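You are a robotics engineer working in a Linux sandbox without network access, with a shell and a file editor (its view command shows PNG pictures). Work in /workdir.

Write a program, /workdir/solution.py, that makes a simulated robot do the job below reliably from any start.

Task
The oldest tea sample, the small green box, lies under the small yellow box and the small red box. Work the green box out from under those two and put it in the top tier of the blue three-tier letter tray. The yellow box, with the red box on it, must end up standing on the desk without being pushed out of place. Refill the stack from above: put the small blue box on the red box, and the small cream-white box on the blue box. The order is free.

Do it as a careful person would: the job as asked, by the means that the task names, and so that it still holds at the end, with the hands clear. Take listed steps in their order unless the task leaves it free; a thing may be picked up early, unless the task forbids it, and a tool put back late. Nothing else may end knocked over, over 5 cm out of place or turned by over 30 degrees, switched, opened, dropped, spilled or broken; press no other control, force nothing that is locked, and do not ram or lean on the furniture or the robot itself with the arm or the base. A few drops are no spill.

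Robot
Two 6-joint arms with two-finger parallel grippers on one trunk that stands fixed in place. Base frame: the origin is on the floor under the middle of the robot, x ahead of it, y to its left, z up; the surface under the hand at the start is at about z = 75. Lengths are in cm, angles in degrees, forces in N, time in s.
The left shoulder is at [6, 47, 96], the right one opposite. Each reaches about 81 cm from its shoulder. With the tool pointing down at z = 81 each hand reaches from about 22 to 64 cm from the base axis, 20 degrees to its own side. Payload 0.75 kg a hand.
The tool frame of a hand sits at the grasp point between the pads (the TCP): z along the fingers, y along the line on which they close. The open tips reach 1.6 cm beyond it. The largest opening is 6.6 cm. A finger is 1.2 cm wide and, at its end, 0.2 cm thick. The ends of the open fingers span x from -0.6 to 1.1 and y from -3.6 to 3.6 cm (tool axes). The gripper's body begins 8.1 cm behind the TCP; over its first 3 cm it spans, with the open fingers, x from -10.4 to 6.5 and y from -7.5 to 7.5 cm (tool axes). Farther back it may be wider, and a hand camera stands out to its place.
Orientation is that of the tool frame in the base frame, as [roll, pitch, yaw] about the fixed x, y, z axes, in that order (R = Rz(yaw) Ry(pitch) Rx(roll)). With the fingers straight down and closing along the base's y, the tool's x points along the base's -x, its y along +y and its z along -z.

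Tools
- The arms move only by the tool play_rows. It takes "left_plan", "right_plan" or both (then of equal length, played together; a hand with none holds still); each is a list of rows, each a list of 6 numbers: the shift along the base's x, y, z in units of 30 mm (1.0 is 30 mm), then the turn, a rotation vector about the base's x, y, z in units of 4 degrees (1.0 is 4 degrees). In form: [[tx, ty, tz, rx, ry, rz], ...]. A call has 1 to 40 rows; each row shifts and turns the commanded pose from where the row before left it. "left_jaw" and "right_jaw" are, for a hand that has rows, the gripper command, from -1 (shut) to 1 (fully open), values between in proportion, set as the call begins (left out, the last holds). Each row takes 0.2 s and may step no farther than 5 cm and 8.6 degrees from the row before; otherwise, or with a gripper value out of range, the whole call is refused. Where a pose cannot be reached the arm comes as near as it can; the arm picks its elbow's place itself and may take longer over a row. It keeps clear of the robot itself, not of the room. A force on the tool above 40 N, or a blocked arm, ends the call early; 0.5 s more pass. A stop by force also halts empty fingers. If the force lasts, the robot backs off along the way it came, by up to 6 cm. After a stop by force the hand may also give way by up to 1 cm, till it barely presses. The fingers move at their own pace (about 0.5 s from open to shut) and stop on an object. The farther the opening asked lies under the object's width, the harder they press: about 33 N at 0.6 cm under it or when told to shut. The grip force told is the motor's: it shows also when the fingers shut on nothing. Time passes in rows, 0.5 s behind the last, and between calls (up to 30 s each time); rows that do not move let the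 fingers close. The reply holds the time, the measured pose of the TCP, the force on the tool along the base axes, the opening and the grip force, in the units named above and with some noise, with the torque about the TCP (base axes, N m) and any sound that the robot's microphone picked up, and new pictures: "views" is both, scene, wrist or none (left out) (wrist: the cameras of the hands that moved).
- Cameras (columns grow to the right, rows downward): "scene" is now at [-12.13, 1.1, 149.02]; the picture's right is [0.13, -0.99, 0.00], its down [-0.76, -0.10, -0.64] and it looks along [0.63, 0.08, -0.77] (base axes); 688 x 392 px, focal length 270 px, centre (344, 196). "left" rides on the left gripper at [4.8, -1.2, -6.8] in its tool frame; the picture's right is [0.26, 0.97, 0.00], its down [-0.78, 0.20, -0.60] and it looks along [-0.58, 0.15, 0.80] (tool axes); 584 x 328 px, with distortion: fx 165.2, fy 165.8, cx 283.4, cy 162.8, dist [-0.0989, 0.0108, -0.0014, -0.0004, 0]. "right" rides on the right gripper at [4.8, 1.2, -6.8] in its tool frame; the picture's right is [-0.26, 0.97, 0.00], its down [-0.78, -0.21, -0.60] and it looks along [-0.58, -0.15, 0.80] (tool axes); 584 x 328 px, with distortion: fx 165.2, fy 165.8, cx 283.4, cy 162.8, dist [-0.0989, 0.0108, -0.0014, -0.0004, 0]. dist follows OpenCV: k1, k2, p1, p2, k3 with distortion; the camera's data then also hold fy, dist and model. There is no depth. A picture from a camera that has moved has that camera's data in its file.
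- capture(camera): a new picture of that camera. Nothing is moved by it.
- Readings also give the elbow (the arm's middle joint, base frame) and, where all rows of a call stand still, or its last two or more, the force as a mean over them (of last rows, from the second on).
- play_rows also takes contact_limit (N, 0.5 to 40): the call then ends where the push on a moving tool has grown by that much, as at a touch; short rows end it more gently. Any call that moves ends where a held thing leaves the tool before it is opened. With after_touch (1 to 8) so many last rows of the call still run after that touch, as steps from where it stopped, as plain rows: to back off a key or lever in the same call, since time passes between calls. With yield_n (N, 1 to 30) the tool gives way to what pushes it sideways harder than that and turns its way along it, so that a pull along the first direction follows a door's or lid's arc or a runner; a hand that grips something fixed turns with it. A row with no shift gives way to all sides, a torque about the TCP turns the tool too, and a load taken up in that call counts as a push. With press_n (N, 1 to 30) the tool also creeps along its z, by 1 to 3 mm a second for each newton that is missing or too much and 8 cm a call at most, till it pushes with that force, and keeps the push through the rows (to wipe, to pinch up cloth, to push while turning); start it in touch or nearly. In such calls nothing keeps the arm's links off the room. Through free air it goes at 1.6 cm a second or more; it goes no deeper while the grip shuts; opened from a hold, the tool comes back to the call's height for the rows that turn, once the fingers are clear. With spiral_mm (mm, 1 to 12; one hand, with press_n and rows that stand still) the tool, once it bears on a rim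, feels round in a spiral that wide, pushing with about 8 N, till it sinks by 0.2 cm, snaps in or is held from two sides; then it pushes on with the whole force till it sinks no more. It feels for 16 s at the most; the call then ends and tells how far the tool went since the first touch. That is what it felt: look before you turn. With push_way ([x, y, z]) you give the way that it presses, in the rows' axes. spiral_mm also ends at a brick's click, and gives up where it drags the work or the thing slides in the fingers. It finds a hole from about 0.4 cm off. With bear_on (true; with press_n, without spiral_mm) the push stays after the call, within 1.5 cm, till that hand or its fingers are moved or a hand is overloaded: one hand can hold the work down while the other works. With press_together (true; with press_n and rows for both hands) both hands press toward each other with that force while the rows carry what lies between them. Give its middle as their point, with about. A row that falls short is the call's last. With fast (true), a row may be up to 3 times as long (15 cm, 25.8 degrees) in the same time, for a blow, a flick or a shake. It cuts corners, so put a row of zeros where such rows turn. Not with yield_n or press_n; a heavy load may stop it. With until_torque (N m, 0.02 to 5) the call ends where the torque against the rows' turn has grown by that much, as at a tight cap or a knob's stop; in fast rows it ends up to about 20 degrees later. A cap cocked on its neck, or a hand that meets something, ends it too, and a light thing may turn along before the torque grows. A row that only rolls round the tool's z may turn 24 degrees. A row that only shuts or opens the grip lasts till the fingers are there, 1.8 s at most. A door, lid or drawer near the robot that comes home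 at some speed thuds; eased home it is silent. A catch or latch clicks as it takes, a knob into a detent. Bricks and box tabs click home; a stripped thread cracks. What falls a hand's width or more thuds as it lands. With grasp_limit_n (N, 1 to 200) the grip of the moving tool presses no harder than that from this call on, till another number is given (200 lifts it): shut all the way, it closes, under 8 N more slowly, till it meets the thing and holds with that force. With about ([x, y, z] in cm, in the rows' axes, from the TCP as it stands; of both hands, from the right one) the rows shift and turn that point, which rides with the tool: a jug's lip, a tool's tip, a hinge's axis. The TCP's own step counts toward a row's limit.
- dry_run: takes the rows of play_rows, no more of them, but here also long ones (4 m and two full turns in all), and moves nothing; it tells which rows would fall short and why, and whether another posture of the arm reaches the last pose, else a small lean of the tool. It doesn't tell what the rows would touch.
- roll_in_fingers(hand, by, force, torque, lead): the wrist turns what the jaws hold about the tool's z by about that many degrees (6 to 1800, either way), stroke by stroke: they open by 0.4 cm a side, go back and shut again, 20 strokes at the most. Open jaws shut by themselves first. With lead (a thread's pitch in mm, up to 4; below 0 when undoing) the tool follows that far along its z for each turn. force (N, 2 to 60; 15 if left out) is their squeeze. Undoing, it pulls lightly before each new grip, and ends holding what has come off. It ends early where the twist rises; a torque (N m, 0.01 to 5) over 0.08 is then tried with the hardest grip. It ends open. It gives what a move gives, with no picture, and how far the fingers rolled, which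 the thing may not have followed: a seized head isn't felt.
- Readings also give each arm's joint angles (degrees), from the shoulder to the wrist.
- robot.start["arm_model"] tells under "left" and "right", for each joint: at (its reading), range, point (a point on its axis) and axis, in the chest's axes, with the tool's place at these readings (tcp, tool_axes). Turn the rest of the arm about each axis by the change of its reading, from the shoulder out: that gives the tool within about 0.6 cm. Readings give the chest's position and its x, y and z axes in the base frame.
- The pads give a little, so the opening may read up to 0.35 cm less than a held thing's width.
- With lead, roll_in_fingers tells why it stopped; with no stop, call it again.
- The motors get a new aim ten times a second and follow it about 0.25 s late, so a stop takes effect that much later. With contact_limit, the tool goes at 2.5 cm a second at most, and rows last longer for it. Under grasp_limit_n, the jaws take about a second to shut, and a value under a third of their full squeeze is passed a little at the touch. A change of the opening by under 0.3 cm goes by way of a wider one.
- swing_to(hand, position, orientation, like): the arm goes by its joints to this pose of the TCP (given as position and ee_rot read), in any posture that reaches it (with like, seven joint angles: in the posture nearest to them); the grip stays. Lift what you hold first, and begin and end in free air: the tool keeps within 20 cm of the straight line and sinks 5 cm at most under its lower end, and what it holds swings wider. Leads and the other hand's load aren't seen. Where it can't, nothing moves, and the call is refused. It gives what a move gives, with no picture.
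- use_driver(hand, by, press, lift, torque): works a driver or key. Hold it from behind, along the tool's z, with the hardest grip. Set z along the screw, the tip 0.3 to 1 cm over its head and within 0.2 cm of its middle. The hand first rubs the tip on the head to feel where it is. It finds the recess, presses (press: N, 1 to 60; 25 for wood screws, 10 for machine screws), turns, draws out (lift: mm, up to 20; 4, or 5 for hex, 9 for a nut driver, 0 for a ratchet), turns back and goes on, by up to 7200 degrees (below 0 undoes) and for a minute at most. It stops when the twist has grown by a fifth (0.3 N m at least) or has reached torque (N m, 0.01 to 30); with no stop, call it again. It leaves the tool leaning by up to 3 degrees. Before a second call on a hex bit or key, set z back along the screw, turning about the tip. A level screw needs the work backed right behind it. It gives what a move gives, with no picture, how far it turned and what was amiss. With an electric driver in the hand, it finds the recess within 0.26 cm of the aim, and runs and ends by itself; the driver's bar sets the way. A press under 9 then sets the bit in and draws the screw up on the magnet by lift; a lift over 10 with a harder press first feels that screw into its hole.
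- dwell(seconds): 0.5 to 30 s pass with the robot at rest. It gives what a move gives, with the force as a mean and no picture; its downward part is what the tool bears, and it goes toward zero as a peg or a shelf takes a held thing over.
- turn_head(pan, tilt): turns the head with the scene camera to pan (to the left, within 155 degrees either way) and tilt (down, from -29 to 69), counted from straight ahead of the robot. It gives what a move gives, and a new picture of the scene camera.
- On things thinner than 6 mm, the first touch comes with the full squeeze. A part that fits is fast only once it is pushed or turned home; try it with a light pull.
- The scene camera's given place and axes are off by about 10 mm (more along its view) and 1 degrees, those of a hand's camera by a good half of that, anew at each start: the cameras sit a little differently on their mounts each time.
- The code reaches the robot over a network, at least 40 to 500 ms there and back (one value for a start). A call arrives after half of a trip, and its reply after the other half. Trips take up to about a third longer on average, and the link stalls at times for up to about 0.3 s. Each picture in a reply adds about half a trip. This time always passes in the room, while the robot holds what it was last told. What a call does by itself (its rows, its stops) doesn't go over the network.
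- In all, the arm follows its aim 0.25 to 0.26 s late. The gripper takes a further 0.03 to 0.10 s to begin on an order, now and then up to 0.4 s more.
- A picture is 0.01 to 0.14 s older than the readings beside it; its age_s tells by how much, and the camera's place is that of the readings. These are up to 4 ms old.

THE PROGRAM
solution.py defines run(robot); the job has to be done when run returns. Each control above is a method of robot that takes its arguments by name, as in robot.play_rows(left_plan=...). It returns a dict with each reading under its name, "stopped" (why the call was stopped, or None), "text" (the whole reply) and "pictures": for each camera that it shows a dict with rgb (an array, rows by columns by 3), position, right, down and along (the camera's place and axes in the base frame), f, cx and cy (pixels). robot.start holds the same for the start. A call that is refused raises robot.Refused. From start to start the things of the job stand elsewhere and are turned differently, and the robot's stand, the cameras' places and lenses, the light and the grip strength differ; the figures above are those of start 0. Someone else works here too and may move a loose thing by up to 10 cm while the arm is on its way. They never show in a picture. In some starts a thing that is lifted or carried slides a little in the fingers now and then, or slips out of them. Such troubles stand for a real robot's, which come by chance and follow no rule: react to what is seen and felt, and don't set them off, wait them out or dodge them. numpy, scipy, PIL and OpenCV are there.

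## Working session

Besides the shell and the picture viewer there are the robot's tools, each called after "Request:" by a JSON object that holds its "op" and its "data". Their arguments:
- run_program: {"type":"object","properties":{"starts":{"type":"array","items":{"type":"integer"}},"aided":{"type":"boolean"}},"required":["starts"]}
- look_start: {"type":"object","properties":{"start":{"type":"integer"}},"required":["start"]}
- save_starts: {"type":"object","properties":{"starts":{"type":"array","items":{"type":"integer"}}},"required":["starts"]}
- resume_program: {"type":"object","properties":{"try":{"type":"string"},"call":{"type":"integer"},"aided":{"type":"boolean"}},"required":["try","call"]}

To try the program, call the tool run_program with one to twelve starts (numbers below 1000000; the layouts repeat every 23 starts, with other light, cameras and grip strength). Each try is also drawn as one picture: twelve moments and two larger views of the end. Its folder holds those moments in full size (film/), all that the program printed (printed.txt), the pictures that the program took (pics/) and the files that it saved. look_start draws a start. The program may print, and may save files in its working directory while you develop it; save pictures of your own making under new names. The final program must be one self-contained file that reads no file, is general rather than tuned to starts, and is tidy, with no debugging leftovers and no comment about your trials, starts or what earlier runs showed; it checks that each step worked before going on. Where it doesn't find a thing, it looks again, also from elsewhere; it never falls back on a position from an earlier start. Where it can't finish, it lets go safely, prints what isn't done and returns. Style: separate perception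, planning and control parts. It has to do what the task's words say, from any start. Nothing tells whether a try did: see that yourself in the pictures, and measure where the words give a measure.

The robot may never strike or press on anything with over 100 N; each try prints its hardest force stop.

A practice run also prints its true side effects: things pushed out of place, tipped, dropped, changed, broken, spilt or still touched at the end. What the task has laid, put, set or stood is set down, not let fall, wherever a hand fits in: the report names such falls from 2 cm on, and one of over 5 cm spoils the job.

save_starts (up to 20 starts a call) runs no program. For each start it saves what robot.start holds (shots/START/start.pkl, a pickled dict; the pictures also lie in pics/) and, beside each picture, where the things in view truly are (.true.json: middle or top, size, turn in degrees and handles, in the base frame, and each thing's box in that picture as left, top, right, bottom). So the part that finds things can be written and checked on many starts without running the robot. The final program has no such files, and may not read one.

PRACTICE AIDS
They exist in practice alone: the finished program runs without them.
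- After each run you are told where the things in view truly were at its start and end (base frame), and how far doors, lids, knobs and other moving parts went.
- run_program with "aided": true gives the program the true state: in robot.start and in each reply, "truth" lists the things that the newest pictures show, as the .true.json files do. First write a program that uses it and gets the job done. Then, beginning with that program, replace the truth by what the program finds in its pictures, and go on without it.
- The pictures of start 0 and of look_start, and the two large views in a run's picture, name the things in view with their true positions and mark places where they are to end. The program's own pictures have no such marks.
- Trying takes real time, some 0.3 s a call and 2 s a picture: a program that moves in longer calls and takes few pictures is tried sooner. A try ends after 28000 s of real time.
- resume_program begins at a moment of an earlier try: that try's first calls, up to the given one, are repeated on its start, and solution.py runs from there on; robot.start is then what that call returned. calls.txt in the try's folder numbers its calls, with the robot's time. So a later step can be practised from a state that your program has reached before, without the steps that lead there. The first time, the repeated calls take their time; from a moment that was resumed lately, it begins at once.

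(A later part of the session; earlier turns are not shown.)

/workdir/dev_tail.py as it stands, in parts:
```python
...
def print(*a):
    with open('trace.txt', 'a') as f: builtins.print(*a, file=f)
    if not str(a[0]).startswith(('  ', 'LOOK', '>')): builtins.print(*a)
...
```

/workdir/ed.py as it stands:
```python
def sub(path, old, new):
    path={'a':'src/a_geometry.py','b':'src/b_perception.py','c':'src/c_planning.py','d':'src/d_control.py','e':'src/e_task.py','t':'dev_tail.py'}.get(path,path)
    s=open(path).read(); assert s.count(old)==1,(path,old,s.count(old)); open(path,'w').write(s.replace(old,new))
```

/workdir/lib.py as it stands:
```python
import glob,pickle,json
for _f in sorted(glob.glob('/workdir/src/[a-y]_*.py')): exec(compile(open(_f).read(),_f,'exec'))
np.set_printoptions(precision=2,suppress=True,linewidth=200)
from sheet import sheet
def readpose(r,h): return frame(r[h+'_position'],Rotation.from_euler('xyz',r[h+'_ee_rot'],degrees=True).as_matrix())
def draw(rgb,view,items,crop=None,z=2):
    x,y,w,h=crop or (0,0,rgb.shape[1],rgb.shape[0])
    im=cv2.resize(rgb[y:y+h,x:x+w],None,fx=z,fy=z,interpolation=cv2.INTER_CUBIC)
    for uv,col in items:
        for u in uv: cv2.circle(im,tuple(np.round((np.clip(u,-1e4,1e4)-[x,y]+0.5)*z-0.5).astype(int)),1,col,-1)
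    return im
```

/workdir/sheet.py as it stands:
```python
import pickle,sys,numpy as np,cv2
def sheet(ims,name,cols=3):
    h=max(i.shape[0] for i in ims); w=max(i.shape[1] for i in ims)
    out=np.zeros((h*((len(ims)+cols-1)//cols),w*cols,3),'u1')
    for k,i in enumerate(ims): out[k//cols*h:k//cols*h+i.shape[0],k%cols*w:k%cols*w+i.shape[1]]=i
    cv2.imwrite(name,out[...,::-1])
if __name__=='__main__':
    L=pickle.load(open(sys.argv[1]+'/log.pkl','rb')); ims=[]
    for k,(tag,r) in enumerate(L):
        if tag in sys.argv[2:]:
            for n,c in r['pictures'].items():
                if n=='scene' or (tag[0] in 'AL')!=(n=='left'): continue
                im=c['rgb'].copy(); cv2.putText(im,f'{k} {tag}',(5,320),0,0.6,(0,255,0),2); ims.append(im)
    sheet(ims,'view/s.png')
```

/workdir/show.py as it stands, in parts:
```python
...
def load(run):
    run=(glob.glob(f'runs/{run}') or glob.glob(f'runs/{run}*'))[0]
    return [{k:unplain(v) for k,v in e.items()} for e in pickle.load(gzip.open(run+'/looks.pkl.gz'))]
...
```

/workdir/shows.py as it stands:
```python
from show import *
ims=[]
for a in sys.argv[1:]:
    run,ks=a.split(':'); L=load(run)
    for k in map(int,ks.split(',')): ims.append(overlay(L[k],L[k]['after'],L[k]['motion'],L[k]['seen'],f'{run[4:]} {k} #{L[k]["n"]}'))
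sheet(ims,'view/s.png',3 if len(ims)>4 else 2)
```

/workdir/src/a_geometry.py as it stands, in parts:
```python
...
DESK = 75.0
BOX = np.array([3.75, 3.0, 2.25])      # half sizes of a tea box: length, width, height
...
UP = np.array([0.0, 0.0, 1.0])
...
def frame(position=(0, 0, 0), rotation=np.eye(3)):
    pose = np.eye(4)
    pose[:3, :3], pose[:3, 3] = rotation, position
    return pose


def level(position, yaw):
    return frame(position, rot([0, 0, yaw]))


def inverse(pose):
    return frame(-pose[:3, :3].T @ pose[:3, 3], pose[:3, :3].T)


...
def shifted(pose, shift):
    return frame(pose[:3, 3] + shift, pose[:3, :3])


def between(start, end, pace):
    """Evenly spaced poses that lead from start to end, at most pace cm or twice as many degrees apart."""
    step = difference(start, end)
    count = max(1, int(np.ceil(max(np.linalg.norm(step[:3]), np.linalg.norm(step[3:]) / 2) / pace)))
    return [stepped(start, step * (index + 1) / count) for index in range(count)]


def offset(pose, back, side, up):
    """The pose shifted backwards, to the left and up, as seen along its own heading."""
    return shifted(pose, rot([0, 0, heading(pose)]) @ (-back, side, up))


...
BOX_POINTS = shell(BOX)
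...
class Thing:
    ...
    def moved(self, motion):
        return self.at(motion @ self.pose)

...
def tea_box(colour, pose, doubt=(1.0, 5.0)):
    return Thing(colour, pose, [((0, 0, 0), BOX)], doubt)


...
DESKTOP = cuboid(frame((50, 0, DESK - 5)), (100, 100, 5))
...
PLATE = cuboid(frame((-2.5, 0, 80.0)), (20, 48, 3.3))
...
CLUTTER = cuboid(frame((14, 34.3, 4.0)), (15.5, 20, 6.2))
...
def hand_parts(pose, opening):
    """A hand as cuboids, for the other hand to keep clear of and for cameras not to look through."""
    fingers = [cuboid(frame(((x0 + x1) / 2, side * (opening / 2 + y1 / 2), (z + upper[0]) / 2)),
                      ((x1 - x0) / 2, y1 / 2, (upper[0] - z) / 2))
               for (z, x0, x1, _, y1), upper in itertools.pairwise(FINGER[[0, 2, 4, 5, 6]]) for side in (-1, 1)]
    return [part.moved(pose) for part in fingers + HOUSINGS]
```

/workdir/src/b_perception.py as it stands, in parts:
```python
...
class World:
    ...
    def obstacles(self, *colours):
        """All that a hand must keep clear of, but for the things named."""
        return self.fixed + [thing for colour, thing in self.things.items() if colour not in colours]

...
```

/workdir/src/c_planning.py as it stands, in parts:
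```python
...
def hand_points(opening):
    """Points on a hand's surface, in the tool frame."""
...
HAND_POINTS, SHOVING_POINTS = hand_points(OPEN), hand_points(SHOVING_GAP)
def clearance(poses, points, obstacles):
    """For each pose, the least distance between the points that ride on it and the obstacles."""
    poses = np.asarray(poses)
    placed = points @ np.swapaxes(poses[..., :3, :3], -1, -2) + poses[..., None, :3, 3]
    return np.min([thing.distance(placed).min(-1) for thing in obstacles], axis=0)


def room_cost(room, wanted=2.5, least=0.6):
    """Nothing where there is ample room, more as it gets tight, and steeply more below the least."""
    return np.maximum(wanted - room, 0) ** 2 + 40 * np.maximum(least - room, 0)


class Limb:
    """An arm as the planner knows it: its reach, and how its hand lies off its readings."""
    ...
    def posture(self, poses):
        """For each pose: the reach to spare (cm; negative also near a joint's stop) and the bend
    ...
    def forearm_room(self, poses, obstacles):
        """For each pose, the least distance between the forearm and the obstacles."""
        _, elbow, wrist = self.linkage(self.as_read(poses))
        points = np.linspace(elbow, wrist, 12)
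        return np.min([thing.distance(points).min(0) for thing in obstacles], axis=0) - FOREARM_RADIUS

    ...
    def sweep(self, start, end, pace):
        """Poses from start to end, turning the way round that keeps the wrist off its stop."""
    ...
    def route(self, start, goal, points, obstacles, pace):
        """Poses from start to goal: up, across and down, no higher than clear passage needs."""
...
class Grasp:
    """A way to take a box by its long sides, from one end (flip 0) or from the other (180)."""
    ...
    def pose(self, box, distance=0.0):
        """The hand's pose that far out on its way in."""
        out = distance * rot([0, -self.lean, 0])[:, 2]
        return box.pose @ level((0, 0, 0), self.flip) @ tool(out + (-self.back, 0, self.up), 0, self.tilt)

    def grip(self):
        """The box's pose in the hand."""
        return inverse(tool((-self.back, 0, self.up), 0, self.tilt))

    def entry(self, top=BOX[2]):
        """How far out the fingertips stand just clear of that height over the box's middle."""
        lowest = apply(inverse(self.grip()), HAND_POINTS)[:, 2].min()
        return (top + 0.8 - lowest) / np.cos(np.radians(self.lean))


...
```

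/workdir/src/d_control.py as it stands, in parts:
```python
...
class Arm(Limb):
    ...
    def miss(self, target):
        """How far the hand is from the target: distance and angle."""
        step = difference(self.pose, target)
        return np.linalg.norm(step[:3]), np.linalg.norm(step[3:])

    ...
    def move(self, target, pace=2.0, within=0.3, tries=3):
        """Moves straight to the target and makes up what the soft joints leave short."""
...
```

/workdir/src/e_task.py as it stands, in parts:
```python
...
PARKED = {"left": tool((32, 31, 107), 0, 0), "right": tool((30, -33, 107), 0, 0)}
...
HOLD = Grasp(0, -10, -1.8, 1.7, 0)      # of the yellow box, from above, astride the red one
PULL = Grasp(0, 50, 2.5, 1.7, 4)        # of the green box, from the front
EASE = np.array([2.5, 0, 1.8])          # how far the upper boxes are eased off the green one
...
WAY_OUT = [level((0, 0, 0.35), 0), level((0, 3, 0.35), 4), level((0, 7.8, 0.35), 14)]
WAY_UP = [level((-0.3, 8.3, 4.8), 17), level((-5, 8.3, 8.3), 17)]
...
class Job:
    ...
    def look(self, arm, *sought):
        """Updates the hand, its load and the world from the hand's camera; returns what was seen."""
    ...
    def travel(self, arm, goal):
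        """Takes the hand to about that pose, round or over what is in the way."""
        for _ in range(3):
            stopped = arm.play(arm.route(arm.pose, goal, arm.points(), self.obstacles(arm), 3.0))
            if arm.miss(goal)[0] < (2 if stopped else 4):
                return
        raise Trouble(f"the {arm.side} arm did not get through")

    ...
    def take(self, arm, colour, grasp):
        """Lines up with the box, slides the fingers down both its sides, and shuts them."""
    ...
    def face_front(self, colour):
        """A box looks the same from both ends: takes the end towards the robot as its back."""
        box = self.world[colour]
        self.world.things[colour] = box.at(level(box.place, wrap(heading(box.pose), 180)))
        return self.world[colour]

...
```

View /workdir/view/s.png

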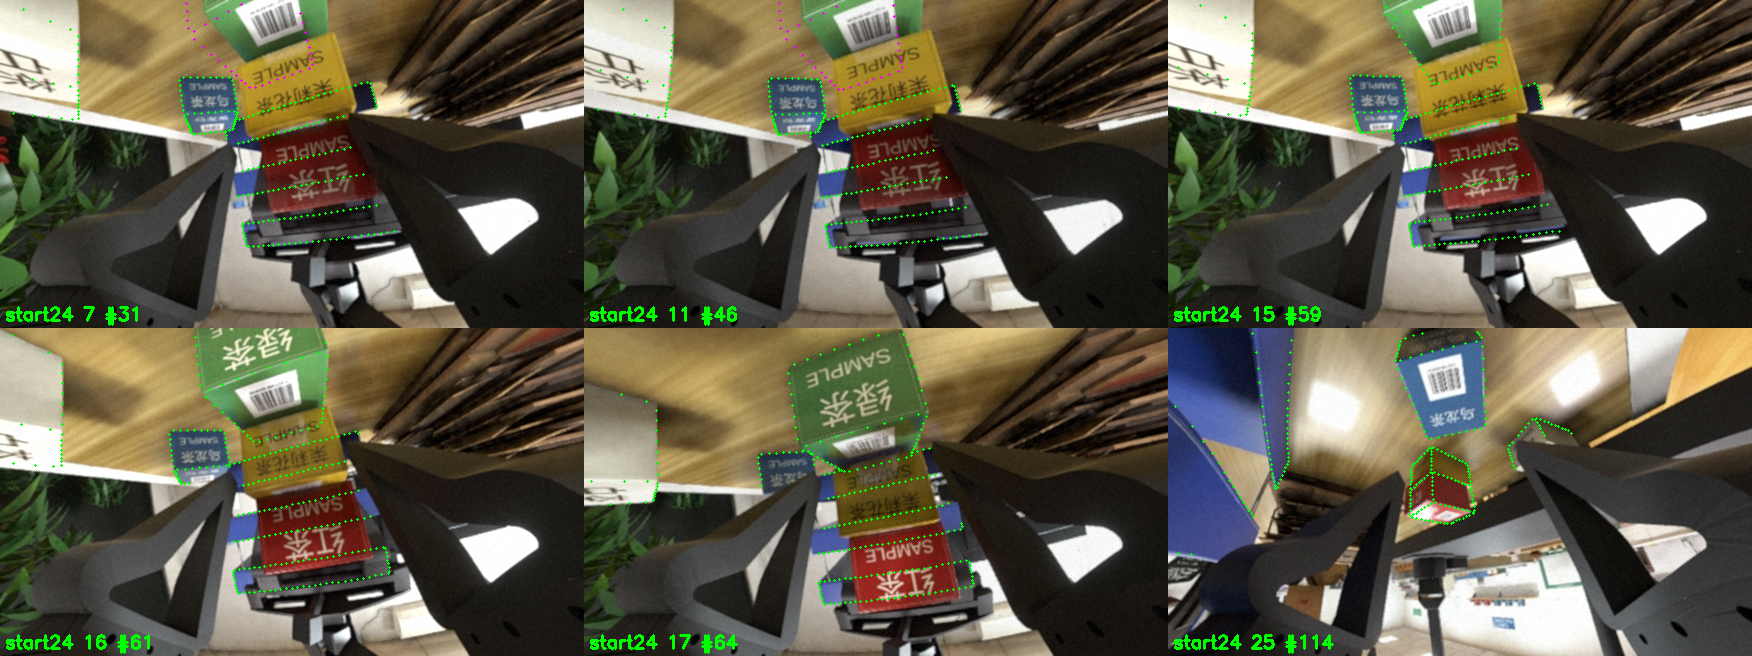

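```bash
cd /workdir && grep -n "" runs/014_start29/trace.txt | sed -n 28,75p | cut -c1-190; python3 - <<'E'
from show import *
L=load('014_start29')
for k,e in enumerate(L[:14]): print(k,e['n'],e['seen'],[b.colour for b in e['held']])
E
```

```text
28:  #22 jaw l 0.0 -> w5.84 moved [ 0.07 -0.06 -0.01  0.    0.    0.  ] F[-6.  8.  3.] 12.3
29:  #23 t67 l n4 to (34.04 5.29 85.38 az-0.2 t-10.0) miss [ 0.19 -0.21 -0.28] [-0.  -0.1 -0.2] F[-0.  0. -9.] w5.84  
30:  #24 t69 l n1 to (34.04 5.29 85.38 az-0.2 t-10.0) miss [-0.05  0.12 -0.22] [0.5 0.2 0.3] F[ 15. -20.  -4.] w5.84  
31:> pull
32:  #25 t71 l n4 to (36.54 5.27 85.38 az-0.2 t-10.0) miss [-0.32  0.07 -0.12] [0.1 0.4 0.3] F[-16.  18.  -1.] w5.84  
33:  #26 t73 l n1 to (36.54 5.27 85.38 az-0.2 t-10.0) miss [-0.09  0.18 -0.22] [ 0.1  0.2 -0.1] F[-14.  16.   1.] w5.84  
34:  #27 t75 l n1 to (36.54 5.27 85.38 az-0.2 t-10.0) miss [ 0.08 -0.04  0.11] [-0.2 -0.  -0.1] F[-16.  19.  -1.] w5.84  
35:   held yellow [-0.15  0.11 -0.09  0.21  0.68  0.25]
36:LOOK 5 #29 [-0.03 -0.05  0.27  0.74 -0.23 -0.13] blue[s1.00 n29 36.8 -9.6 14] cpu 0.9
37:  #30 t82 r n4 to (28.94 5.57 88.93 az-0.0 t50.0) miss [-0.14 -0.05 -0.3 ] [-0.3  0.3  0.2] F[ -3. -19.   3.] w6.61  
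38:> take right green Grasp(flip=0, tilt=50, back=2.5, up=1.7, lean=4)
39:  #31 t84 r n1 to (29.04 5.57 87.50 az-0.0 t50.0) miss [-0.04 -0.01  0.23] [ 0.1 -0.4 -0.3] F[-3. -8.  5.] w6.61  
40:LOOK 6 #32 [ 0.29 -0.48 -0.91 -1.42  1.01 -3.59] tray[s0.93 n22 65.2 2.4 -180] green[s0.87 n20 32.0 5.6 -0] blue[s1.00 n45 36.7 -9.5 13] white[s0.92 n23 25.9 -14.5 36] cpu 0.8
41:  #33 t88 r n2 to (29.13 5.57 84.31 az-0.1 t50.0) miss [ 0.15 -0.04  0.13] [ 0.4  0.2 -0. ] F[-0.  3.  4.] w6.61  
42:LOOK 7 #34 [ 0.03 -0.01  0.04  0.19 -0.13 -0.35] tray[s0.92 n24 65.1 2.4 -179] green[s0.73 n28 32.0 5.6 -0] blue[s0.90 n41 36.8 -9.5 14] white[s1.00 n22 26.0 -14.6 37] cpu 0.9
43:  #35 t92 r n2 to (29.25 5.59 82.02 az-0.3 t50.0) miss [ 0.1  -0.25 -0.07] [-0.3  0.  -0.2] F[ -2. -13.   5.] w6.61  
44:  #36 t94 r n1 to (29.25 5.59 82.02 az-0.3 t50.0) miss [ 0.1   0.07 -0.05] [0.2 0.1 0. ] F[ -3. -16.   4.] w6.61  
45:  #37 t96 r n1 to (29.25 5.59 82.02 az-0.3 t50.0) miss [0.07 0.11 0.19] [ 0.3 -0.3 -0.1] F[ 1. -0. -7.] w6.61  
46:LOOK 8 #38 [-0.   -0.01 -0.04 -0.03 -0.04 -0.16] tray[s0.89 n28 65.1 2.5 -179] green[s0.90 n35 32.0 5.6 0] blue[s0.92 n29 36.7 -9.5 13] white[s1.00 n21 26.0 -14.6 37] cpu 0.6
47:  #39 t100 r n1 to (29.27 5.61 82.02 az0.1 t50.0) miss [-0.02 -0.1   0.02] [-0.3 -0.3 -0.3] F[ 3. 20. -8.] w6.61  
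48:LOOK 9 #40 [-0.   -0.   -0.02 -0.02  0.03  0.  ] tray[s0.89 n32 65.0 2.4 -179] green[s0.92 n37 32.0 5.6 0] blue[s0.97 n29 36.8 -9.5 13] white[s0.95 n21 26.0 -14.6 37] cpu 0.7
49:  #41 t105 r n3 to (29.36 5.56 80.49 az0.0 t50.1) miss [-0.23  0.05  0.13] [-0.1  0.2  0.5] F[-1. -5.  5.] w6.61  
50:  #42 t107 r n3 to (29.49 5.61 78.95 az0.3 t50.0) miss [0.04 0.19 0.06] [ 0.3 -0.  -0. ] F[ -3. -17.   6.] w6.61  
51:  #43 jaw r 0.0 -> w5.84 moved [-0.02 -0.01 -0.05  0.36  0.03 -0.12] F[-1. -2.  3.] 12.9
52:  #44 t112 r n1 to (29.50 5.78 79.31 az0.1 t50.0) miss [-0.03  0.1  -0.22] [-0.3  0.2  0.2] F[ 0.  5. -9.] w5.84  
53:  #45 t114 r n4 to (29.50 8.61 79.34 az4.1 t50.0) miss [ 0.24 -0.32 -0.23] [-0.6 -0.2 -0.6] F[ -2. -19.   5.] w5.84  
54:  #46 t116 r n1 to (29.50 8.61 79.34 az4.1 t50.0) miss [0.07 0.21 0.18] [0.6 0.2 0.2] F[ 3. 20. -9.] w5.84  
55:  #47 t119 r n8 to (29.56 12.98 79.40 az14.1 t50.1) miss [-0.34 -0.02 -0.2 ] [-0.2  0.4  0.3] F[ -4. -22.   6.] w5.84  
56:  #48 t121 r n1 to (29.56 12.98 79.40 az14.1 t50.1) miss [-0.05  0.26  0.  ] [ 0.3 -0.   0. ] F[ -4. -24.   5.] w5.84  
57:  #49 t124 r n7 to (29.30 13.30 83.85 az17.1 t50.2) miss [ 0.22 -0.11 -0.13] [ 0.  -0.1 -0.3] F[ 3. 27. -8.] w5.84  
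58:  #50 t127 r n9 to (24.60 13.25 87.35 az17.1 t50.2) miss [ 0.32  0.17 -0.02] [-0.5 -0.2  0.1] F[ 2. 18. -7.] w5.84  
59:  #51 t129 r n1 to (24.60 13.25 87.35 az17.1 t50.2) miss [ 0.05 -0.21 -0.51] [-0.7 -0.1 -0.2] F[ 2. 26. -6.] w5.84  
60:  #52 t131 r n1 to (24.60 13.25 87.35 az17.1 t50.2) miss [0.01 0.01 0.09] [0.4 0.1 0.1] F[ 1. 12. -7.] w5.84  
61:> restore
62:   held yellow [-0.12 -0.03  0.14  0.08 -6.6   0.73]
63:LOOK 10 #53 [-0.02  0.07  0.01  0.02 -0.12  0.33] tray[s0.73 n11 63.8 1.4 169] blue[s1.00 n31 36.9 -9.5 14] cpu 0.8
64:  #54 t136 l n7 to (33.97 5.21 82.00 az0.7 t-15.9) miss [0.22 0.17 0.1 ] [ 0.6 -0.1  0.4] F[ 3. -3.  5.] w5.84  
65:> lower left  
66:  #55 t138 l n2 to (34.08 5.30 81.05 az0.9 t-15.9) miss [-0.04 -0.09  0.1 ] [-0.1  0.2 -0.1] F[ 2. -1.  5.] w5.84  
67:  #56 t140 l n2 to (33.97 5.21 80.00 az0.7 t-15.9) miss [ 0.07 -0.07  0.1 ] [-0.3 -0.2  0.4] F[ 4. -3.  5.] w5.84  
68:  #57 t142 l n4 to (33.97 5.21 78.60 az0.7 t-15.9) miss [ 0.03 -0.05  0.67] [-0.5 -0.1 -0.1] F[-1.  3. 13.] w5.84  
69:  #59 jaw l 6.6 -> w6.61 moved [ 0.01 -0.07  0.07  0.09 -0.4  -0.13] F[ 0.  1. -4.] 0.1
70:> withdraw left
71:  #60 t149 l n4 to (33.88 4.83 83.04 az0.3 t-15.2) miss [ 0.17 -0.08 -0.23] [-0.7 -0.3  0.1] F[ 7. -9. -7.] w6.61  
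72:  #61 t151 l n4 to (33.75 4.75 86.31 az0.4 t-14.9) miss [ 0.08  0.13 -0.22] [0.2 0.4 0. ] F[-0.  1. -9.] w6.61  
73:  #62 t153 l n4 to (33.53 4.88 89.59 az0.4 t-15.3) miss [ 0.06 -0.09 -0.17] [ 0.6 -0.  -0.1] F[-0.  1. -8.] w6.61  
74:> inspect left yellow
75:  #63 t156 l n5 to (29.63 -1.24 89.42 az0.4 t-15.3) miss [-0.05  0.2  -0.45] [0.3 0.3 0. ] F[-14.  24.  -2.] w6.61  
0 3 ['green', 'yellow', 'red', 'blue', 'white', 'tray'] []
1 5 ['green', 'yellow', 'red', 'blue', 'white', 'tray'] []
2 9 ['tray', 'green', 'yellow', 'red', 'blue', 'white'] []
3 11 ['tray', 'green', 'yellow', 'red', 'blue', 'white'] []
4 15 ['tray', 'green', 'yellow', 'red', 'blue', 'white'] []
5 29 ['blue'] ['yellow', 'red']
6 32 ['tray', 'green', 'blue', 'white'] []
7 34 ['tray', 'green', 'blue', 'white'] []
8 38 ['tray', 'green', 'blue', 'white'] []
9 40 ['tray', 'green', 'blue', 'white'] []
10 53 ['blue', 'tray'] ['yellow', 'red']
11 64 ['tray', 'blue', 'white', 'yellow', 'red'] []
12 67 ['tray'] ['green']
13 69 ['tray'] ['green']
```

View /workdir/runs/014_start24/film/06_149s.png

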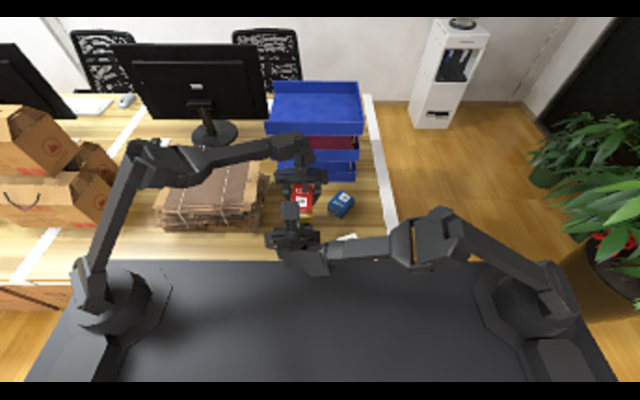

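```bash
cd /workdir && python3 shows.py 014_start29:5,6,7,9,10,11; grep -h "jaw . 0.0" runs/01[34]*/trace.txt | awk '{print $3,$6,$NF}' | tr '\n' ';'
```

```text
l w5.63 1.];r w5.57 6.];r w5.54 6.];l w5.28 3.];l w5.71 4.];r w5.75 6.];l w5.68 6.];r w5.67 6.];l w5.74 7.];r w5.60 5.];r w5.67 4.];r w5.74 7.];l w5.57 4.];r w5.63 5.];r w5.42 5.];l w5.74 4.];l w5.75 5.];r w5.56 5.];r w5.75 4.];l w5.50 4.];l w5.56 6.];r w5.62 5.];r w5.50 4.];l w5.49 5.];l w5.75 5.];r w5.62 7.];r w5.67 4.];l w5.56 4.];l w5.54 1.];r w5.66 4.];r w5.66 6.];r w5.54 6.];l w5.81 15.2;r w5.81 15.5;r w5.81 14.9;l w5.81 15.5;l w5.81 15.2;l w5.84 12.3;r w5.84 12.9;r w5.81 14.0;r w5.84 12.7;l w5.81 13.8;r w5.81 14.8;r w5.81 13.0;l w5.81 13.2;l w5.84 15.0;r w5.81 14.0;r w5.81 14.0;r w5.81 14.4;
```

View /workdir/view/s.png

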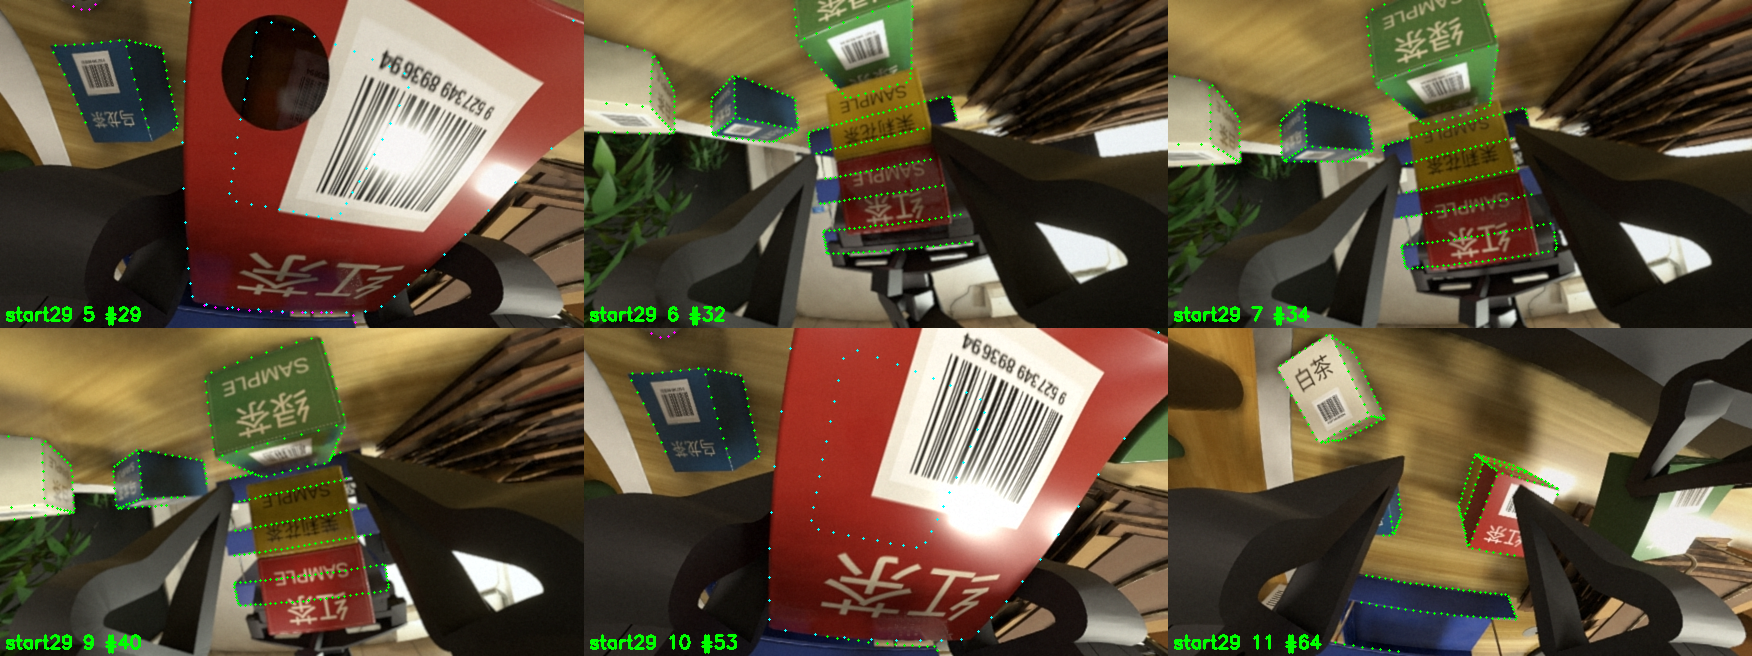

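```bash
cd /workdir && cat t_way2.py | head -40; cat > t_gap.py <<'E'
from lib import *
home=level((32,5.8,DESK+BOX[2]),0)
aloft=home@frame(2*BOX[2]*UP+EASE)
H=aloft@inverse(HOLD.grip())
pair=[tea_box('yellow',aloft),tea_box('red',shifted(aloft,4.5*UP))]
hp=hand_parts(H,5.8)
pts=hand_points(5.8)
fing=pts[:12*13]; hous=pts[12*13:]
print('holder housing-red',clearance([H],hous,pair), 'fingers-red',clearance([H],fing,pair[1:]))
R=Limb('right')
st=[np.eye(4)]+WAY_OUT+WAY_UP
def rep(P,G,tag,f=fing):
    print(tag,'fing-pair %.2f hous-pair %.2f hand-holder %.2f'%(clearance([P],f,pair)[0],clearance([P],hous,pair)[0],clearance([P],pts,hp)[0]),
      'green-pair %.2f green-holder %.2f'%(clearance([G],BOX_POINTS,pair)[0],clearance([G],BOX_POINTS,hp)[0]),'plate %.2f'%clearance([P],pts,[PLATE])[0],'clut %.2f %.2f'%(clearance([P],pts,[CLUTTER.moved(frame(home[:3,3]))])[0],clearance([G],BOX_POINTS,[CLUTTER.moved(frame(home[:3,3]))])[0]),'spare %.1f bend %.0f'%tuple(x[0] for x in R.posture([P])))
g=tea_box('green',home)
for d in (12,10,8.6,7,5.4,3.1,1.5,0): rep(PULL.pose(g,d),home,'in %.1f'%d,HAND_POINTS[:156])
for a,b in zip(st,st[1:]):
    for s in between(a,b,1.5):
        G=home@s; rep(G@inverse(PULL.grip()),G,str(s[:3,3].round(1)))
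print(PULL.entry())
E
python3 t_gap.py
```

```text
from solution import *
from builtins import print
def test(EASE,PULL,WAY,verbose=False):
    EASE=np.array(EASE,float)
    g=tea_box('green',level((32,5.8,77.25),0)); y=g.at(level((32,5.8,81.75),0))
    H=shifted(HOLD.pose(y),EASE)
    pair=[y.at(shifted(y.pose,EASE)),y.at(shifted(y.pose,EASE+4.5*UP))]
    hold=hand_parts(H,5.8)
    L=Limb('right'); pts=hand_points(5.8)
    print('EASE',EASE,PULL)
    inn=[PULL.pose(g,d) for d in np.linspace(PULL.entry()+5.5,0,12)]
    print('  in: holder %.1f pair %.1f plate %.1f'%tuple(clearance(inn,HAND_POINTS,o).min() for o in (hold,pair,[PLATE])))
    P=[PULL.pose(g)]+[g.pose@level(*s)@inverse(PULL.grip()) for s in WAY]
    for s,a,b in zip(WAY,P,P[1:]):
        ps=np.array(between(a,b,0.5)); bs=ps@PULL.grip()
        print('  ',s,'hand-holder %.1f hand-pair %.1f box-holder %.1f box-pair %.1f plate %.1f spare %.1f'%(clearance(ps,pts,hold).min(),clearance(ps,pts,pair).min(),clearance(bs,BOX_POINTS,hold).min(),clearance(bs,BOX_POINTS,pair).min(),clearance(ps,pts,[PLATE]).min(),L.posture(ps)[0].min()))
test((2.3,0,1.3),PULL,(((0, 0, 0.35), 0), ((0, 2.5, 0.35), 0), ((0, 5, 0.35), 9),((0, 7.8, 0.35), 14), ((-1, 7.8, 4.3), 14), ((-6, 7.8, 10.3), 14)))
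W=(((0, 0, 0.35), 0), ((0, 3, 0.35), 4), ((0, 7.8, 0.35), 14), ((0, 8.0, 4.3), 15), ((-5, 8.0, 8.3), 15))
test((2.5,0,1.8),Grasp(0,50,2.5,1.7,4),W)
test((2.5,0,1.9),Grasp(0,50,2.4,1.6,4),W)
W=(((0, 0, 0.35), 0), ((0, 3, 0.35), 4), ((0, 7.8, 0.35), 14), ((-0.3, 8.3, 4.8), 17), ((-5, 8.3, 8.3), 17))
test((2.5,0,1.9),Grasp(0,50,2.4,1.6,4),W)
holder housing-red [2.27] fingers-red [0.07]
in 12.0 fing-pair 0.67 hous-pair 9.51 hand-holder 3.40 green-pair 1.80 green-holder 4.16 plate 8.16 clut 11.07 11.30 spare 5.7 bend 72
in 10.0 fing-pair 0.55 hous-pair 8.13 hand-holder 3.34 green-pair 1.80 green-holder 4.16 plate 6.21 clut 10.52 11.30 spare 6.0 bend 70
in 8.6 fing-pair 0.47 hous-pair 7.32 hand-holder 3.35 green-pair 1.80 green-holder 4.16 plate 4.86 clut 10.18 11.30 spare 6.1 bend 69
in 7.0 fing-pair 0.39 hous-pair 6.63 hand-holder 3.86 green-pair 1.80 green-holder 4.16 plate 3.37 clut 9.82 11.30 spare 6.2 bend 68
in 5.4 fing-pair 0.33 hous-pair 6.28 hand-holder 4.15 green-pair 1.80 green-holder 4.16 plate 2.05 clut 9.54 11.30 spare 6.2 bend 67
in 3.1 fing-pair 0.30 hous-pair 5.58 hand-holder 3.33 green-pair 1.80 green-holder 4.16 plate 1.52 clut 9.01 11.30 spare 6.2 bend 65
in 1.5 fing-pair 0.86 hous-pair 4.13 hand-holder 3.13 green-pair 1.80 green-holder 4.16 plate 1.63 clut 8.91 11.30 spare 6.1 bend 64
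in 0.0 fing-pair 1.54 hous-pair 2.90 hand-holder 3.59 green-pair 1.80 green-holder 4.16 plate 1.74 clut 8.84 11.30 spare 6.0 bend 64
[0.  0.  0.4] fing-pair 1.25 hous-pair 3.15 hand-holder 3.43 green-pair 1.45 green-holder 3.81 plate 1.74 clut 8.84 11.30 spare 6.0 bend 64
[0.  1.5 0.4] fing-pair 1.13 hous-pair 3.10 hand-holder 3.36 green-pair 1.45 green-holder 3.82 plate 1.67 clut 8.11 9.67 spare 5.2 bend 63
[0.  3.  0.4] fing-pair 1.02 hous-pair 3.04 hand-holder 3.29 green-pair 1.45 green-holder 3.82 plate 1.62 clut 6.90 8.05 spare 4.3 bend 63
[0.  4.2 0.4] fing-pair 0.89 hous-pair 2.97 hand-holder 3.19 green-pair 1.45 green-holder 3.79 plate 1.57 clut 6.08 6.69 spare 3.9 bend 62
[0.  5.4 0.4] fing-pair 0.72 hous-pair 2.90 hand-holder 3.13 green-pair 1.45 green-holder 3.74 plate 1.55 clut 5.22 5.35 spare 3.4 bend 61
[0.  6.6 0.4] fing-pair 0.51 hous-pair 2.94 hand-holder 3.37 green-pair 1.51 green-holder 3.77 plate 1.56 clut 4.38 4.01 spare 3.0 bend 59
[0.  7.8 0.4] fing-pair 0.29 hous-pair 3.33 hand-holder 3.86 green-pair 1.99 green-holder 4.21 plate 1.59 clut 3.52 2.68 spare 2.5 bend 58
[-0.1  8.   1.8] fing-pair 0.30 hous-pair 3.82 hand-holder 3.66 green-pair 1.51 green-holder 3.12 plate 1.50 clut 3.47 2.46 spare 2.7 bend 58
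[-0.2  8.1  3.3] fing-pair 0.34 hous-pair 3.76 hand-holder 3.83 green-pair 1.65 green-holder 2.32 plate 1.43 clut 3.40 2.25 spare 2.9 bend 58
[-0.3  8.3  4.8] fing-pair 0.42 hous-pair 3.70 hand-holder 3.43 green-pair 1.80 green-holder 1.84 plate 1.65 clut 3.34 2.03 spare 3.0 bend 57
[-1.5  8.3  5.7] fing-pair 1.40 hous-pair 4.89 hand-holder 4.22 green-pair 2.21 green-holder 1.65 plate 1.83 clut 3.78 2.03 spare 3.2 bend 59
[-2.6  8.3  6.6] fing-pair 2.37 hous-pair 6.19 hand-holder 5.11 green-pair 2.54 green-holder 1.92 plate 2.64 clut 4.48 2.03 spare 3.3 bend 60
[-3.8  8.3  7.4] fing-pair 3.30 hous-pair 7.55 hand-holder 5.86 green-pair 2.83 green-holder 1.66 plate 3.46 clut 5.35 2.03 spare 3.4 bend 61
[-5.   8.3  8.3] fing-pair 4.29 hous-pair 8.94 hand-holder 6.76 green-pair 3.17 green-holder 2.39 plate 4.29 clut 6.32 2.18 spare 3.4 bend 63
3.0753916738544076
```

```bash
cd /workdir && cat truthw.py lib.py | head -80; cat runs/014_start24/printed.txt | tail; ls runs/014_start24/pics | head; cat > t_gap2.py <<'E'
from lib import *
def test(HOLD,EASE,PULL,WAY,y0=0.8):
    EASE=np.array(EASE,float)
    home=level((32,y0,DESK+BOX[2]),0)
    aloft=home@frame(2*BOX[2]*UP+EASE)
    H=aloft@inverse(HOLD.grip())
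    pair=[tea_box('yellow',aloft),tea_box('red',shifted(aloft,4.5*UP))]
    hp=hand_parts(H,5.8); pts=hand_points(5.8); R=Limb('right'); g=tea_box('green',home)
    print(HOLD,EASE,PULL,'holder spare %.1f'%Limb('left').posture([H])[0][0])
    def rep(Ps,Gs,tag,p):
        print('  ',tag,'hand-pair %.2f hand-holder %.2f'%(clearance(Ps,p,pair).min(),clearance(Ps,p,hp).min()),
      'green-pair %.2f green-holder %.2f'%(clearance(Gs,BOX_POINTS,pair).min(),clearance(Gs,BOX_POINTS,hp).min()),'plate %.2f'%clearance(Ps,p,[PLATE]).min(),'clut %.2f'%(clearance(Gs,BOX_POINTS,[CLUTTER.moved(frame(home[:3,3]))]).min()),'spare %.1f'%Limb('right').posture(shifted_all(Ps))[0].min())
    def shifted_all(Ps): return [shifted(P,(0,5.8-y0,0)) for P in Ps]
    rep([PULL.pose(g,d) for d in np.linspace(8.6,0,12)],[home],'in',HAND_POINTS)
    st=[np.eye(4)]+[level(*w) for w in WAY]
    for w,a,b in zip(WAY,st,st[1:]):
        Gs=home@np.array(between(a,b,0.5)); rep(Gs@inverse(PULL.grip()),Gs,w,pts)
W=(((0, 0, 0.35), 0), ((0, 3, 0.35), 4), ((0, 7.8, 0.35), 14), ((-0.3, 8.3, 4.8), 17), ((-5, 8.3, 8.3), 17))
test(HOLD,EASE,PULL,W)
test(Grasp(0,-10,-0.7,1.7,0),(3.6,0,2.0),PULL,W)
test(Grasp(0,-10,-0.5,1.7,0),(3.8,0,2.0),PULL,W)
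test(Grasp(0,-8,-0.5,1.7,0),(4.0,0,2.2),PULL,W)
E
python3 t_gap2.py
```

```text
from lib import *
def true_world(i,done=()):
    T=json.load(open(f'shots/{i}/pics/000_scene.true.json'))['things']
    for n in('left','right'): T+=json.load(open(f'shots/{i}/pics/000_{n}.true.json'))['things']
    tb=sorted({(*t['centre'],wrap(t['yaw']+90,180)) for t in T if t['name'].startswith('tea')})
    sy=[t[1] for t in tb if t[2]>85][0]
    st=sorted([t for t in tb if t[:2]==(32,sy)],key=lambda t:t[2]); lo=sorted([t for t in tb if t[:2]!=(32,sy)],key=lambda t:-t[0])
    s=pickle.load(open(f'shots/{i}/start.pkl','rb')); v=View(s['pictures']['scene'])
    def blue(t): c=v.project(v.stated,np.array(t[:3])).astype(int); return -v.pure['blue'][c[1]-12:c[1]+12,c[0]-12:c[0]+12].sum()
    lo.sort(key=blue); W=World()
    for c,t,on in zip(('green','yellow','red','blue','white'),st+lo,(None,'green','green',None,None)): W.add(tea_box(c,level(np.array(t[:3])+(0,0,.05),t[3]),(.6,2)),on)
    W.add(letter_tray(frame(np.r_[[t['top'][:2] for t in T if 'tier' in t['name']][0],75]),(.6,2))); return W
import glob,pickle,json
for _f in sorted(glob.glob('/workdir/src/[a-y]_*.py')): exec(compile(open(_f).read(),_f,'exec'))
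np.set_printoptions(precision=2,suppress=True,linewidth=200)
from sheet import sheet
def readpose(r,h): return frame(r[h+'_position'],Rotation.from_euler('xyz',r[h+'_ee_rot'],degrees=True).as_matrix())
def draw(rgb,view,items,crop=None,z=2):
    x,y,w,h=crop or (0,0,rgb.shape[1],rgb.shape[0])
    im=cv2.resize(rgb[y:y+h,x:x+w],None,fx=z,fy=z,interpolation=cv2.INTER_CUBIC)
    for uv,col in items:
        for u in uv: cv2.circle(im,tuple(np.round((np.clip(u,-1e4,1e4)-[x,y]+0.5)*z-0.5).astype(int)),1,col,-1)
    return im
the green box is not seen where it was
the green box is not seen where it was
the white box is not seen where it was set down
000_left.json
000_left.png
000_right.json
000_right.png
000_scene.json
000_scene.png
004_scene.json
004_scene.png
007_right.json
007_right.png
Grasp(flip=0, tilt=-10, back=-1.8, up=1.7, lean=0) [2.5 0.  1.8] Grasp(flip=0, tilt=50, back=2.5, up=1.7, lean=4) holder spare 1.7
   in hand-pair 0.30 hand-holder 3.12 green-pair 1.80 green-holder 4.16 plate 1.47 clut 11.30 spare 6.0
   ((0, 0, 0.35), 0) hand-pair 1.25 hand-holder 3.43 green-pair 1.45 green-holder 3.81 plate 1.74 clut 11.30 spare 6.0
   ((0, 3, 0.35), 4) hand-pair 1.02 hand-holder 3.29 green-pair 1.45 green-holder 3.82 plate 1.62 clut 8.05 spare 4.3
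   ((0, 7.8, 0.35), 14) hand-pair 0.29 hand-holder 3.13 green-pair 1.45 green-holder 3.73 plate 1.55 clut 2.68 spare 2.5
   ((-0.3, 8.3, 4.8), 17) hand-pair 0.30 hand-holder 3.43 green-pair 1.51 green-holder 1.84 plate 1.40 clut 2.03 spare 2.6
   ((-5, 8.3, 8.3), 17) hand-pair 0.77 hand-holder 3.73 green-pair 1.91 green-holder 1.61 plate 1.57 clut 2.03 spare 3.1
Grasp(flip=0, tilt=-10, back=-0.7, up=1.7, lean=0) [3.6 0.  2. ] Grasp(flip=0, tilt=50, back=2.5, up=1.7, lean=4) holder spare 1.6
   in hand-pair 1.14 hand-holder 3.13 green-pair 2.00 green-holder 4.36 plate 1.47 clut 11.30 spare 6.0
   ((0, 0, 0.35), 0) hand-pair 2.32 hand-holder 3.52 green-pair 1.65 green-holder 4.01 plate 1.74 clut 11.30 spare 6.0
   ((0, 3, 0.35), 4) hand-pair 2.05 hand-holder 3.38 green-pair 1.65 green-holder 4.01 plate 1.62 clut 8.05 spare 4.3
   ((0, 7.8, 0.35), 14) hand-pair 1.41 hand-holder 3.21 green-pair 1.65 green-holder 3.93 plate 1.55 clut 2.68 spare 2.5
   ((-0.3, 8.3, 4.8), 17) hand-pair 1.15 hand-holder 3.48 green-pair 1.88 green-holder 1.98 plate 1.40 clut 2.03 spare 2.6
   ((-5, 8.3, 8.3), 17) hand-pair 1.68 hand-holder 3.76 green-pair 2.24 green-holder 1.71 plate 1.57 clut 2.03 spare 3.1
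Grasp(flip=0, tilt=-10, back=-0.5, up=1.7, lean=0) [3.8 0.  2. ] Grasp(flip=0, tilt=50, back=2.5, up=1.7, lean=4) holder spare 1.6
   in hand-pair 1.33 hand-holder 3.13 green-pair 2.00 green-holder 4.36 plate 1.47 clut 11.30 spare 6.0
   ((0, 0, 0.35), 0) hand-pair 2.49 hand-holder 3.52 green-pair 1.65 green-holder 4.01 plate 1.74 clut 11.30 spare 6.0
   ((0, 3, 0.35), 4) hand-pair 2.23 hand-holder 3.38 green-pair 1.65 green-holder 4.01 plate 1.62 clut 8.05 spare 4.3
   ((0, 7.8, 0.35), 14) hand-pair 1.58 hand-holder 3.21 green-pair 1.65 green-holder 3.93 plate 1.55 clut 2.68 spare 2.5
   ((-0.3, 8.3, 4.8), 17) hand-pair 1.30 hand-holder 3.48 green-pair 1.88 green-holder 1.98 plate 1.40 clut 2.03 spare 2.6
   ((-5, 8.3, 8.3), 17) hand-pair 1.84 hand-holder 3.76 green-pair 2.29 green-holder 1.71 plate 1.57 clut 2.03 spare 3.1
Grasp(flip=0, tilt=-8, back=-0.5, up=1.7, lean=0) [4.  0.  2.2] Grasp(flip=0, tilt=50, back=2.5, up=1.7, lean=4) holder spare 1.9
   in hand-pair 1.56 hand-holder 3.01 green-pair 2.20 green-holder 4.59 plate 1.47 clut 11.30 spare 6.0
   ((0, 0, 0.35), 0) hand-pair 2.76 hand-holder 3.45 green-pair 1.85 green-holder 4.25 plate 1.74 clut 11.30 spare 6.0
   ((0, 3, 0.35), 4) hand-pair 2.50 hand-holder 3.30 green-pair 1.85 green-holder 4.25 plate 1.62 clut 8.05 spare 4.3
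   ((0, 7.8, 0.35), 14) hand-pair 1.84 hand-holder 3.14 green-pair 1.85 green-holder 4.18 plate 1.55 clut 2.68 spare 2.5
   ((-0.3, 8.3, 4.8), 17) hand-pair 1.49 hand-holder 3.61 green-pair 1.93 green-holder 2.11 plate 1.40 clut 2.03 spare 2.6
   ((-5, 8.3, 8.3), 17) hand-pair 2.00 hand-holder 4.03 green-pair 2.35 green-holder 1.83 plate 1.57 clut 2.03 spare 3.1
```

```bash
cd /workdir && cp -r src src_v4 && python3 - <<'E'
from ed import sub
sub('e','HOLD = Grasp(0, -10, -1.8, 1.7, 0) ','HOLD = Grasp(0, -10, -0.5, 1.7, 0) ')
sub('e','EASE = np.array([2.5, 0, 1.8]) ','EASE = np.array([3.8, 0, 2.0]) ')
sub('e','''        for distance in (entry + 5.5, entry + 2.3, entry, entry, entry):
            arm.move(grasp.pose(self.world[colour], distance), within=0.12 if distance == entry else 0.6)
''','''        arm.move(grasp.pose(self.world[colour], entry + 5.5), within=0.6)
        self.look(arm)
        for distance in (entry + 2.3, entry, entry, entry):
            arm.move(grasp.pose(self.world[colour], distance), within=0.12 if distance == entry else 0.6)
''')
sub('e','''            self.travel(puller, PULL.pose(green, 12) @ frame((0, 0, -6)))
        else:''','''            self.stand_by()
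        else:''')
sub('e','''        start = PULL.pose(self.face_front("green"), 10)
        if puller.miss(start)[0] > 10:
            self.travel(puller, start @ frame((0, 0, -6)))
        puller.move(start, tries=1)
        self.take(puller, "green", PULL)
''','''        self.stand_by()
        self.take(puller, "green", PULL)
''')
sub('e','''    def ease(self):''','''    def stand_by(self):
        """Brings the right hand in front of the stack, and has it take its bearings there."""
        pose = PULL.pose(self.face_front("green"), 8) @ frame((0, 0, -6))
        if self.puller.miss(pose)[0] > 3:
            self.travel(self.puller, pose)
            self.look(self.puller)

    def ease(self):''')
sub('c','''        """Poses from start to goal: up, across and down, no higher than clear passage needs."""
        best = np.inf, None
        for rises in sorted(itertools.product((0, 3, 6, 10, 15), repeat=2), key=sum):
            if best[0] < 0.03 * sum(rises):
                break
            first, last = (shifted(pose, (0, 0, rise)) for pose, rise in zip((start, goal), rises))
            across = self.sweep(first, last, pace)
            room = min(clearance([first] + across, points, obstacles).min(),
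                       self.forearm_room(across, obstacles).min())
            overreach = max(0, -self.posture([first] * (rises[0] > 0) + across)[0].min())
            cost = room_cost(room, 3.5) + 4 * overreach + 0.03 * sum(rises)
            if cost < best[0]:
                best = cost, between(start, first, pace) + across + between(last, goal, pace)
        return best[1]
''','''        """Poses from start to goal: up or back, across and down, no farther out than clear passage needs."""
        best = np.inf, None
        rises = (0, 3, 6, 10, 15)
        for way in sorted(itertools.product((0, 6), rises, rises), key=sum):
            if best[0] < 0.03 * sum(way):
                break
            first, last = offset(start, way[0], 0, way[1]), offset(goal, 0, 0, way[2])
            across = self.sweep(first, last, pace)
            room = min(clearance([first] + across, points, obstacles).min(),
                       self.forearm_room(across, obstacles).min())
            overreach = max(0, -self.posture([first] * any(way[:2]) + across)[0].min())
            cost = room_cost(room, 3.5) + 4 * overreach + 0.03 * sum(way)
            if cost < best[0] and not (way[0] and self.scrapes(start, first, points, obstacles)):
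                best = cost, between(start, first, pace) + across + between(last, goal, pace)
        return best[1]

    @staticmethod
    def scrapes(start, end, points, obstacles):
        """Whether the straight way leads the hand closer to anything that it is close to."""
        path = [start] + between(start, end, 1.0)
        rooms = np.array([clearance(path, points, [thing]) for thing in obstacles])
        return (rooms.min(1) < np.minimum(rooms[:, 0] - 0.05, 2)).any()
''')
E
cat > t_route.py <<'E'
from show import *
import time
L=load('014_start24'); e=L[7]; W=e['after']; W.fixed.append(CLUTTER.moved(frame((32,5.8,77.25))))
R=Limb('right'); P=e['motion']@e['camera'].pose@inverse(e['hand'][0][1])
obs=[DESKTOP]+W.obstacles()+e['blockers']
t=time.time(); r=R.route(P,PARKED['right'],HAND_POINTS,obs,3.0); print(time.time()-t)
for p in r: print(p[:3,3],clearance([p],HAND_POINTS,e['blockers']))
E
python3 t_route.py
```

```text
0.14424657821655273
[26.94  7.18 87.26] [2.68]
[23.97  7.56 87.26] [5.59]
[24.34  5.02 88.5 ] [5.02]
[24.72  2.49 89.73] [4.7]
[25.1  -0.05 90.96] [4.39]
[25.48 -2.58 92.2 ] [4.71]
[25.85 -5.12 93.43] [6.36]
[26.23 -7.65 94.66] [8.44]
[ 26.61 -10.19  95.9 ] [9.46]
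[ 26.98 -12.72  97.13] [10.91]
[ 27.36 -15.26  98.36] [12.69]
[ 27.74 -17.79  99.6 ] [14.79]
[ 28.11 -20.33 100.83] [17.1]
[ 28.49 -22.86 102.07] [19.55]
[ 28.87 -25.4  103.3 ] [22.07]
[ 29.25 -27.93 104.53] [24.66]
[ 29.62 -30.47 105.77] [27.29]
[ 30. -33. 107.] [29.95]
[ 30. -33. 107.] [29.95]
```

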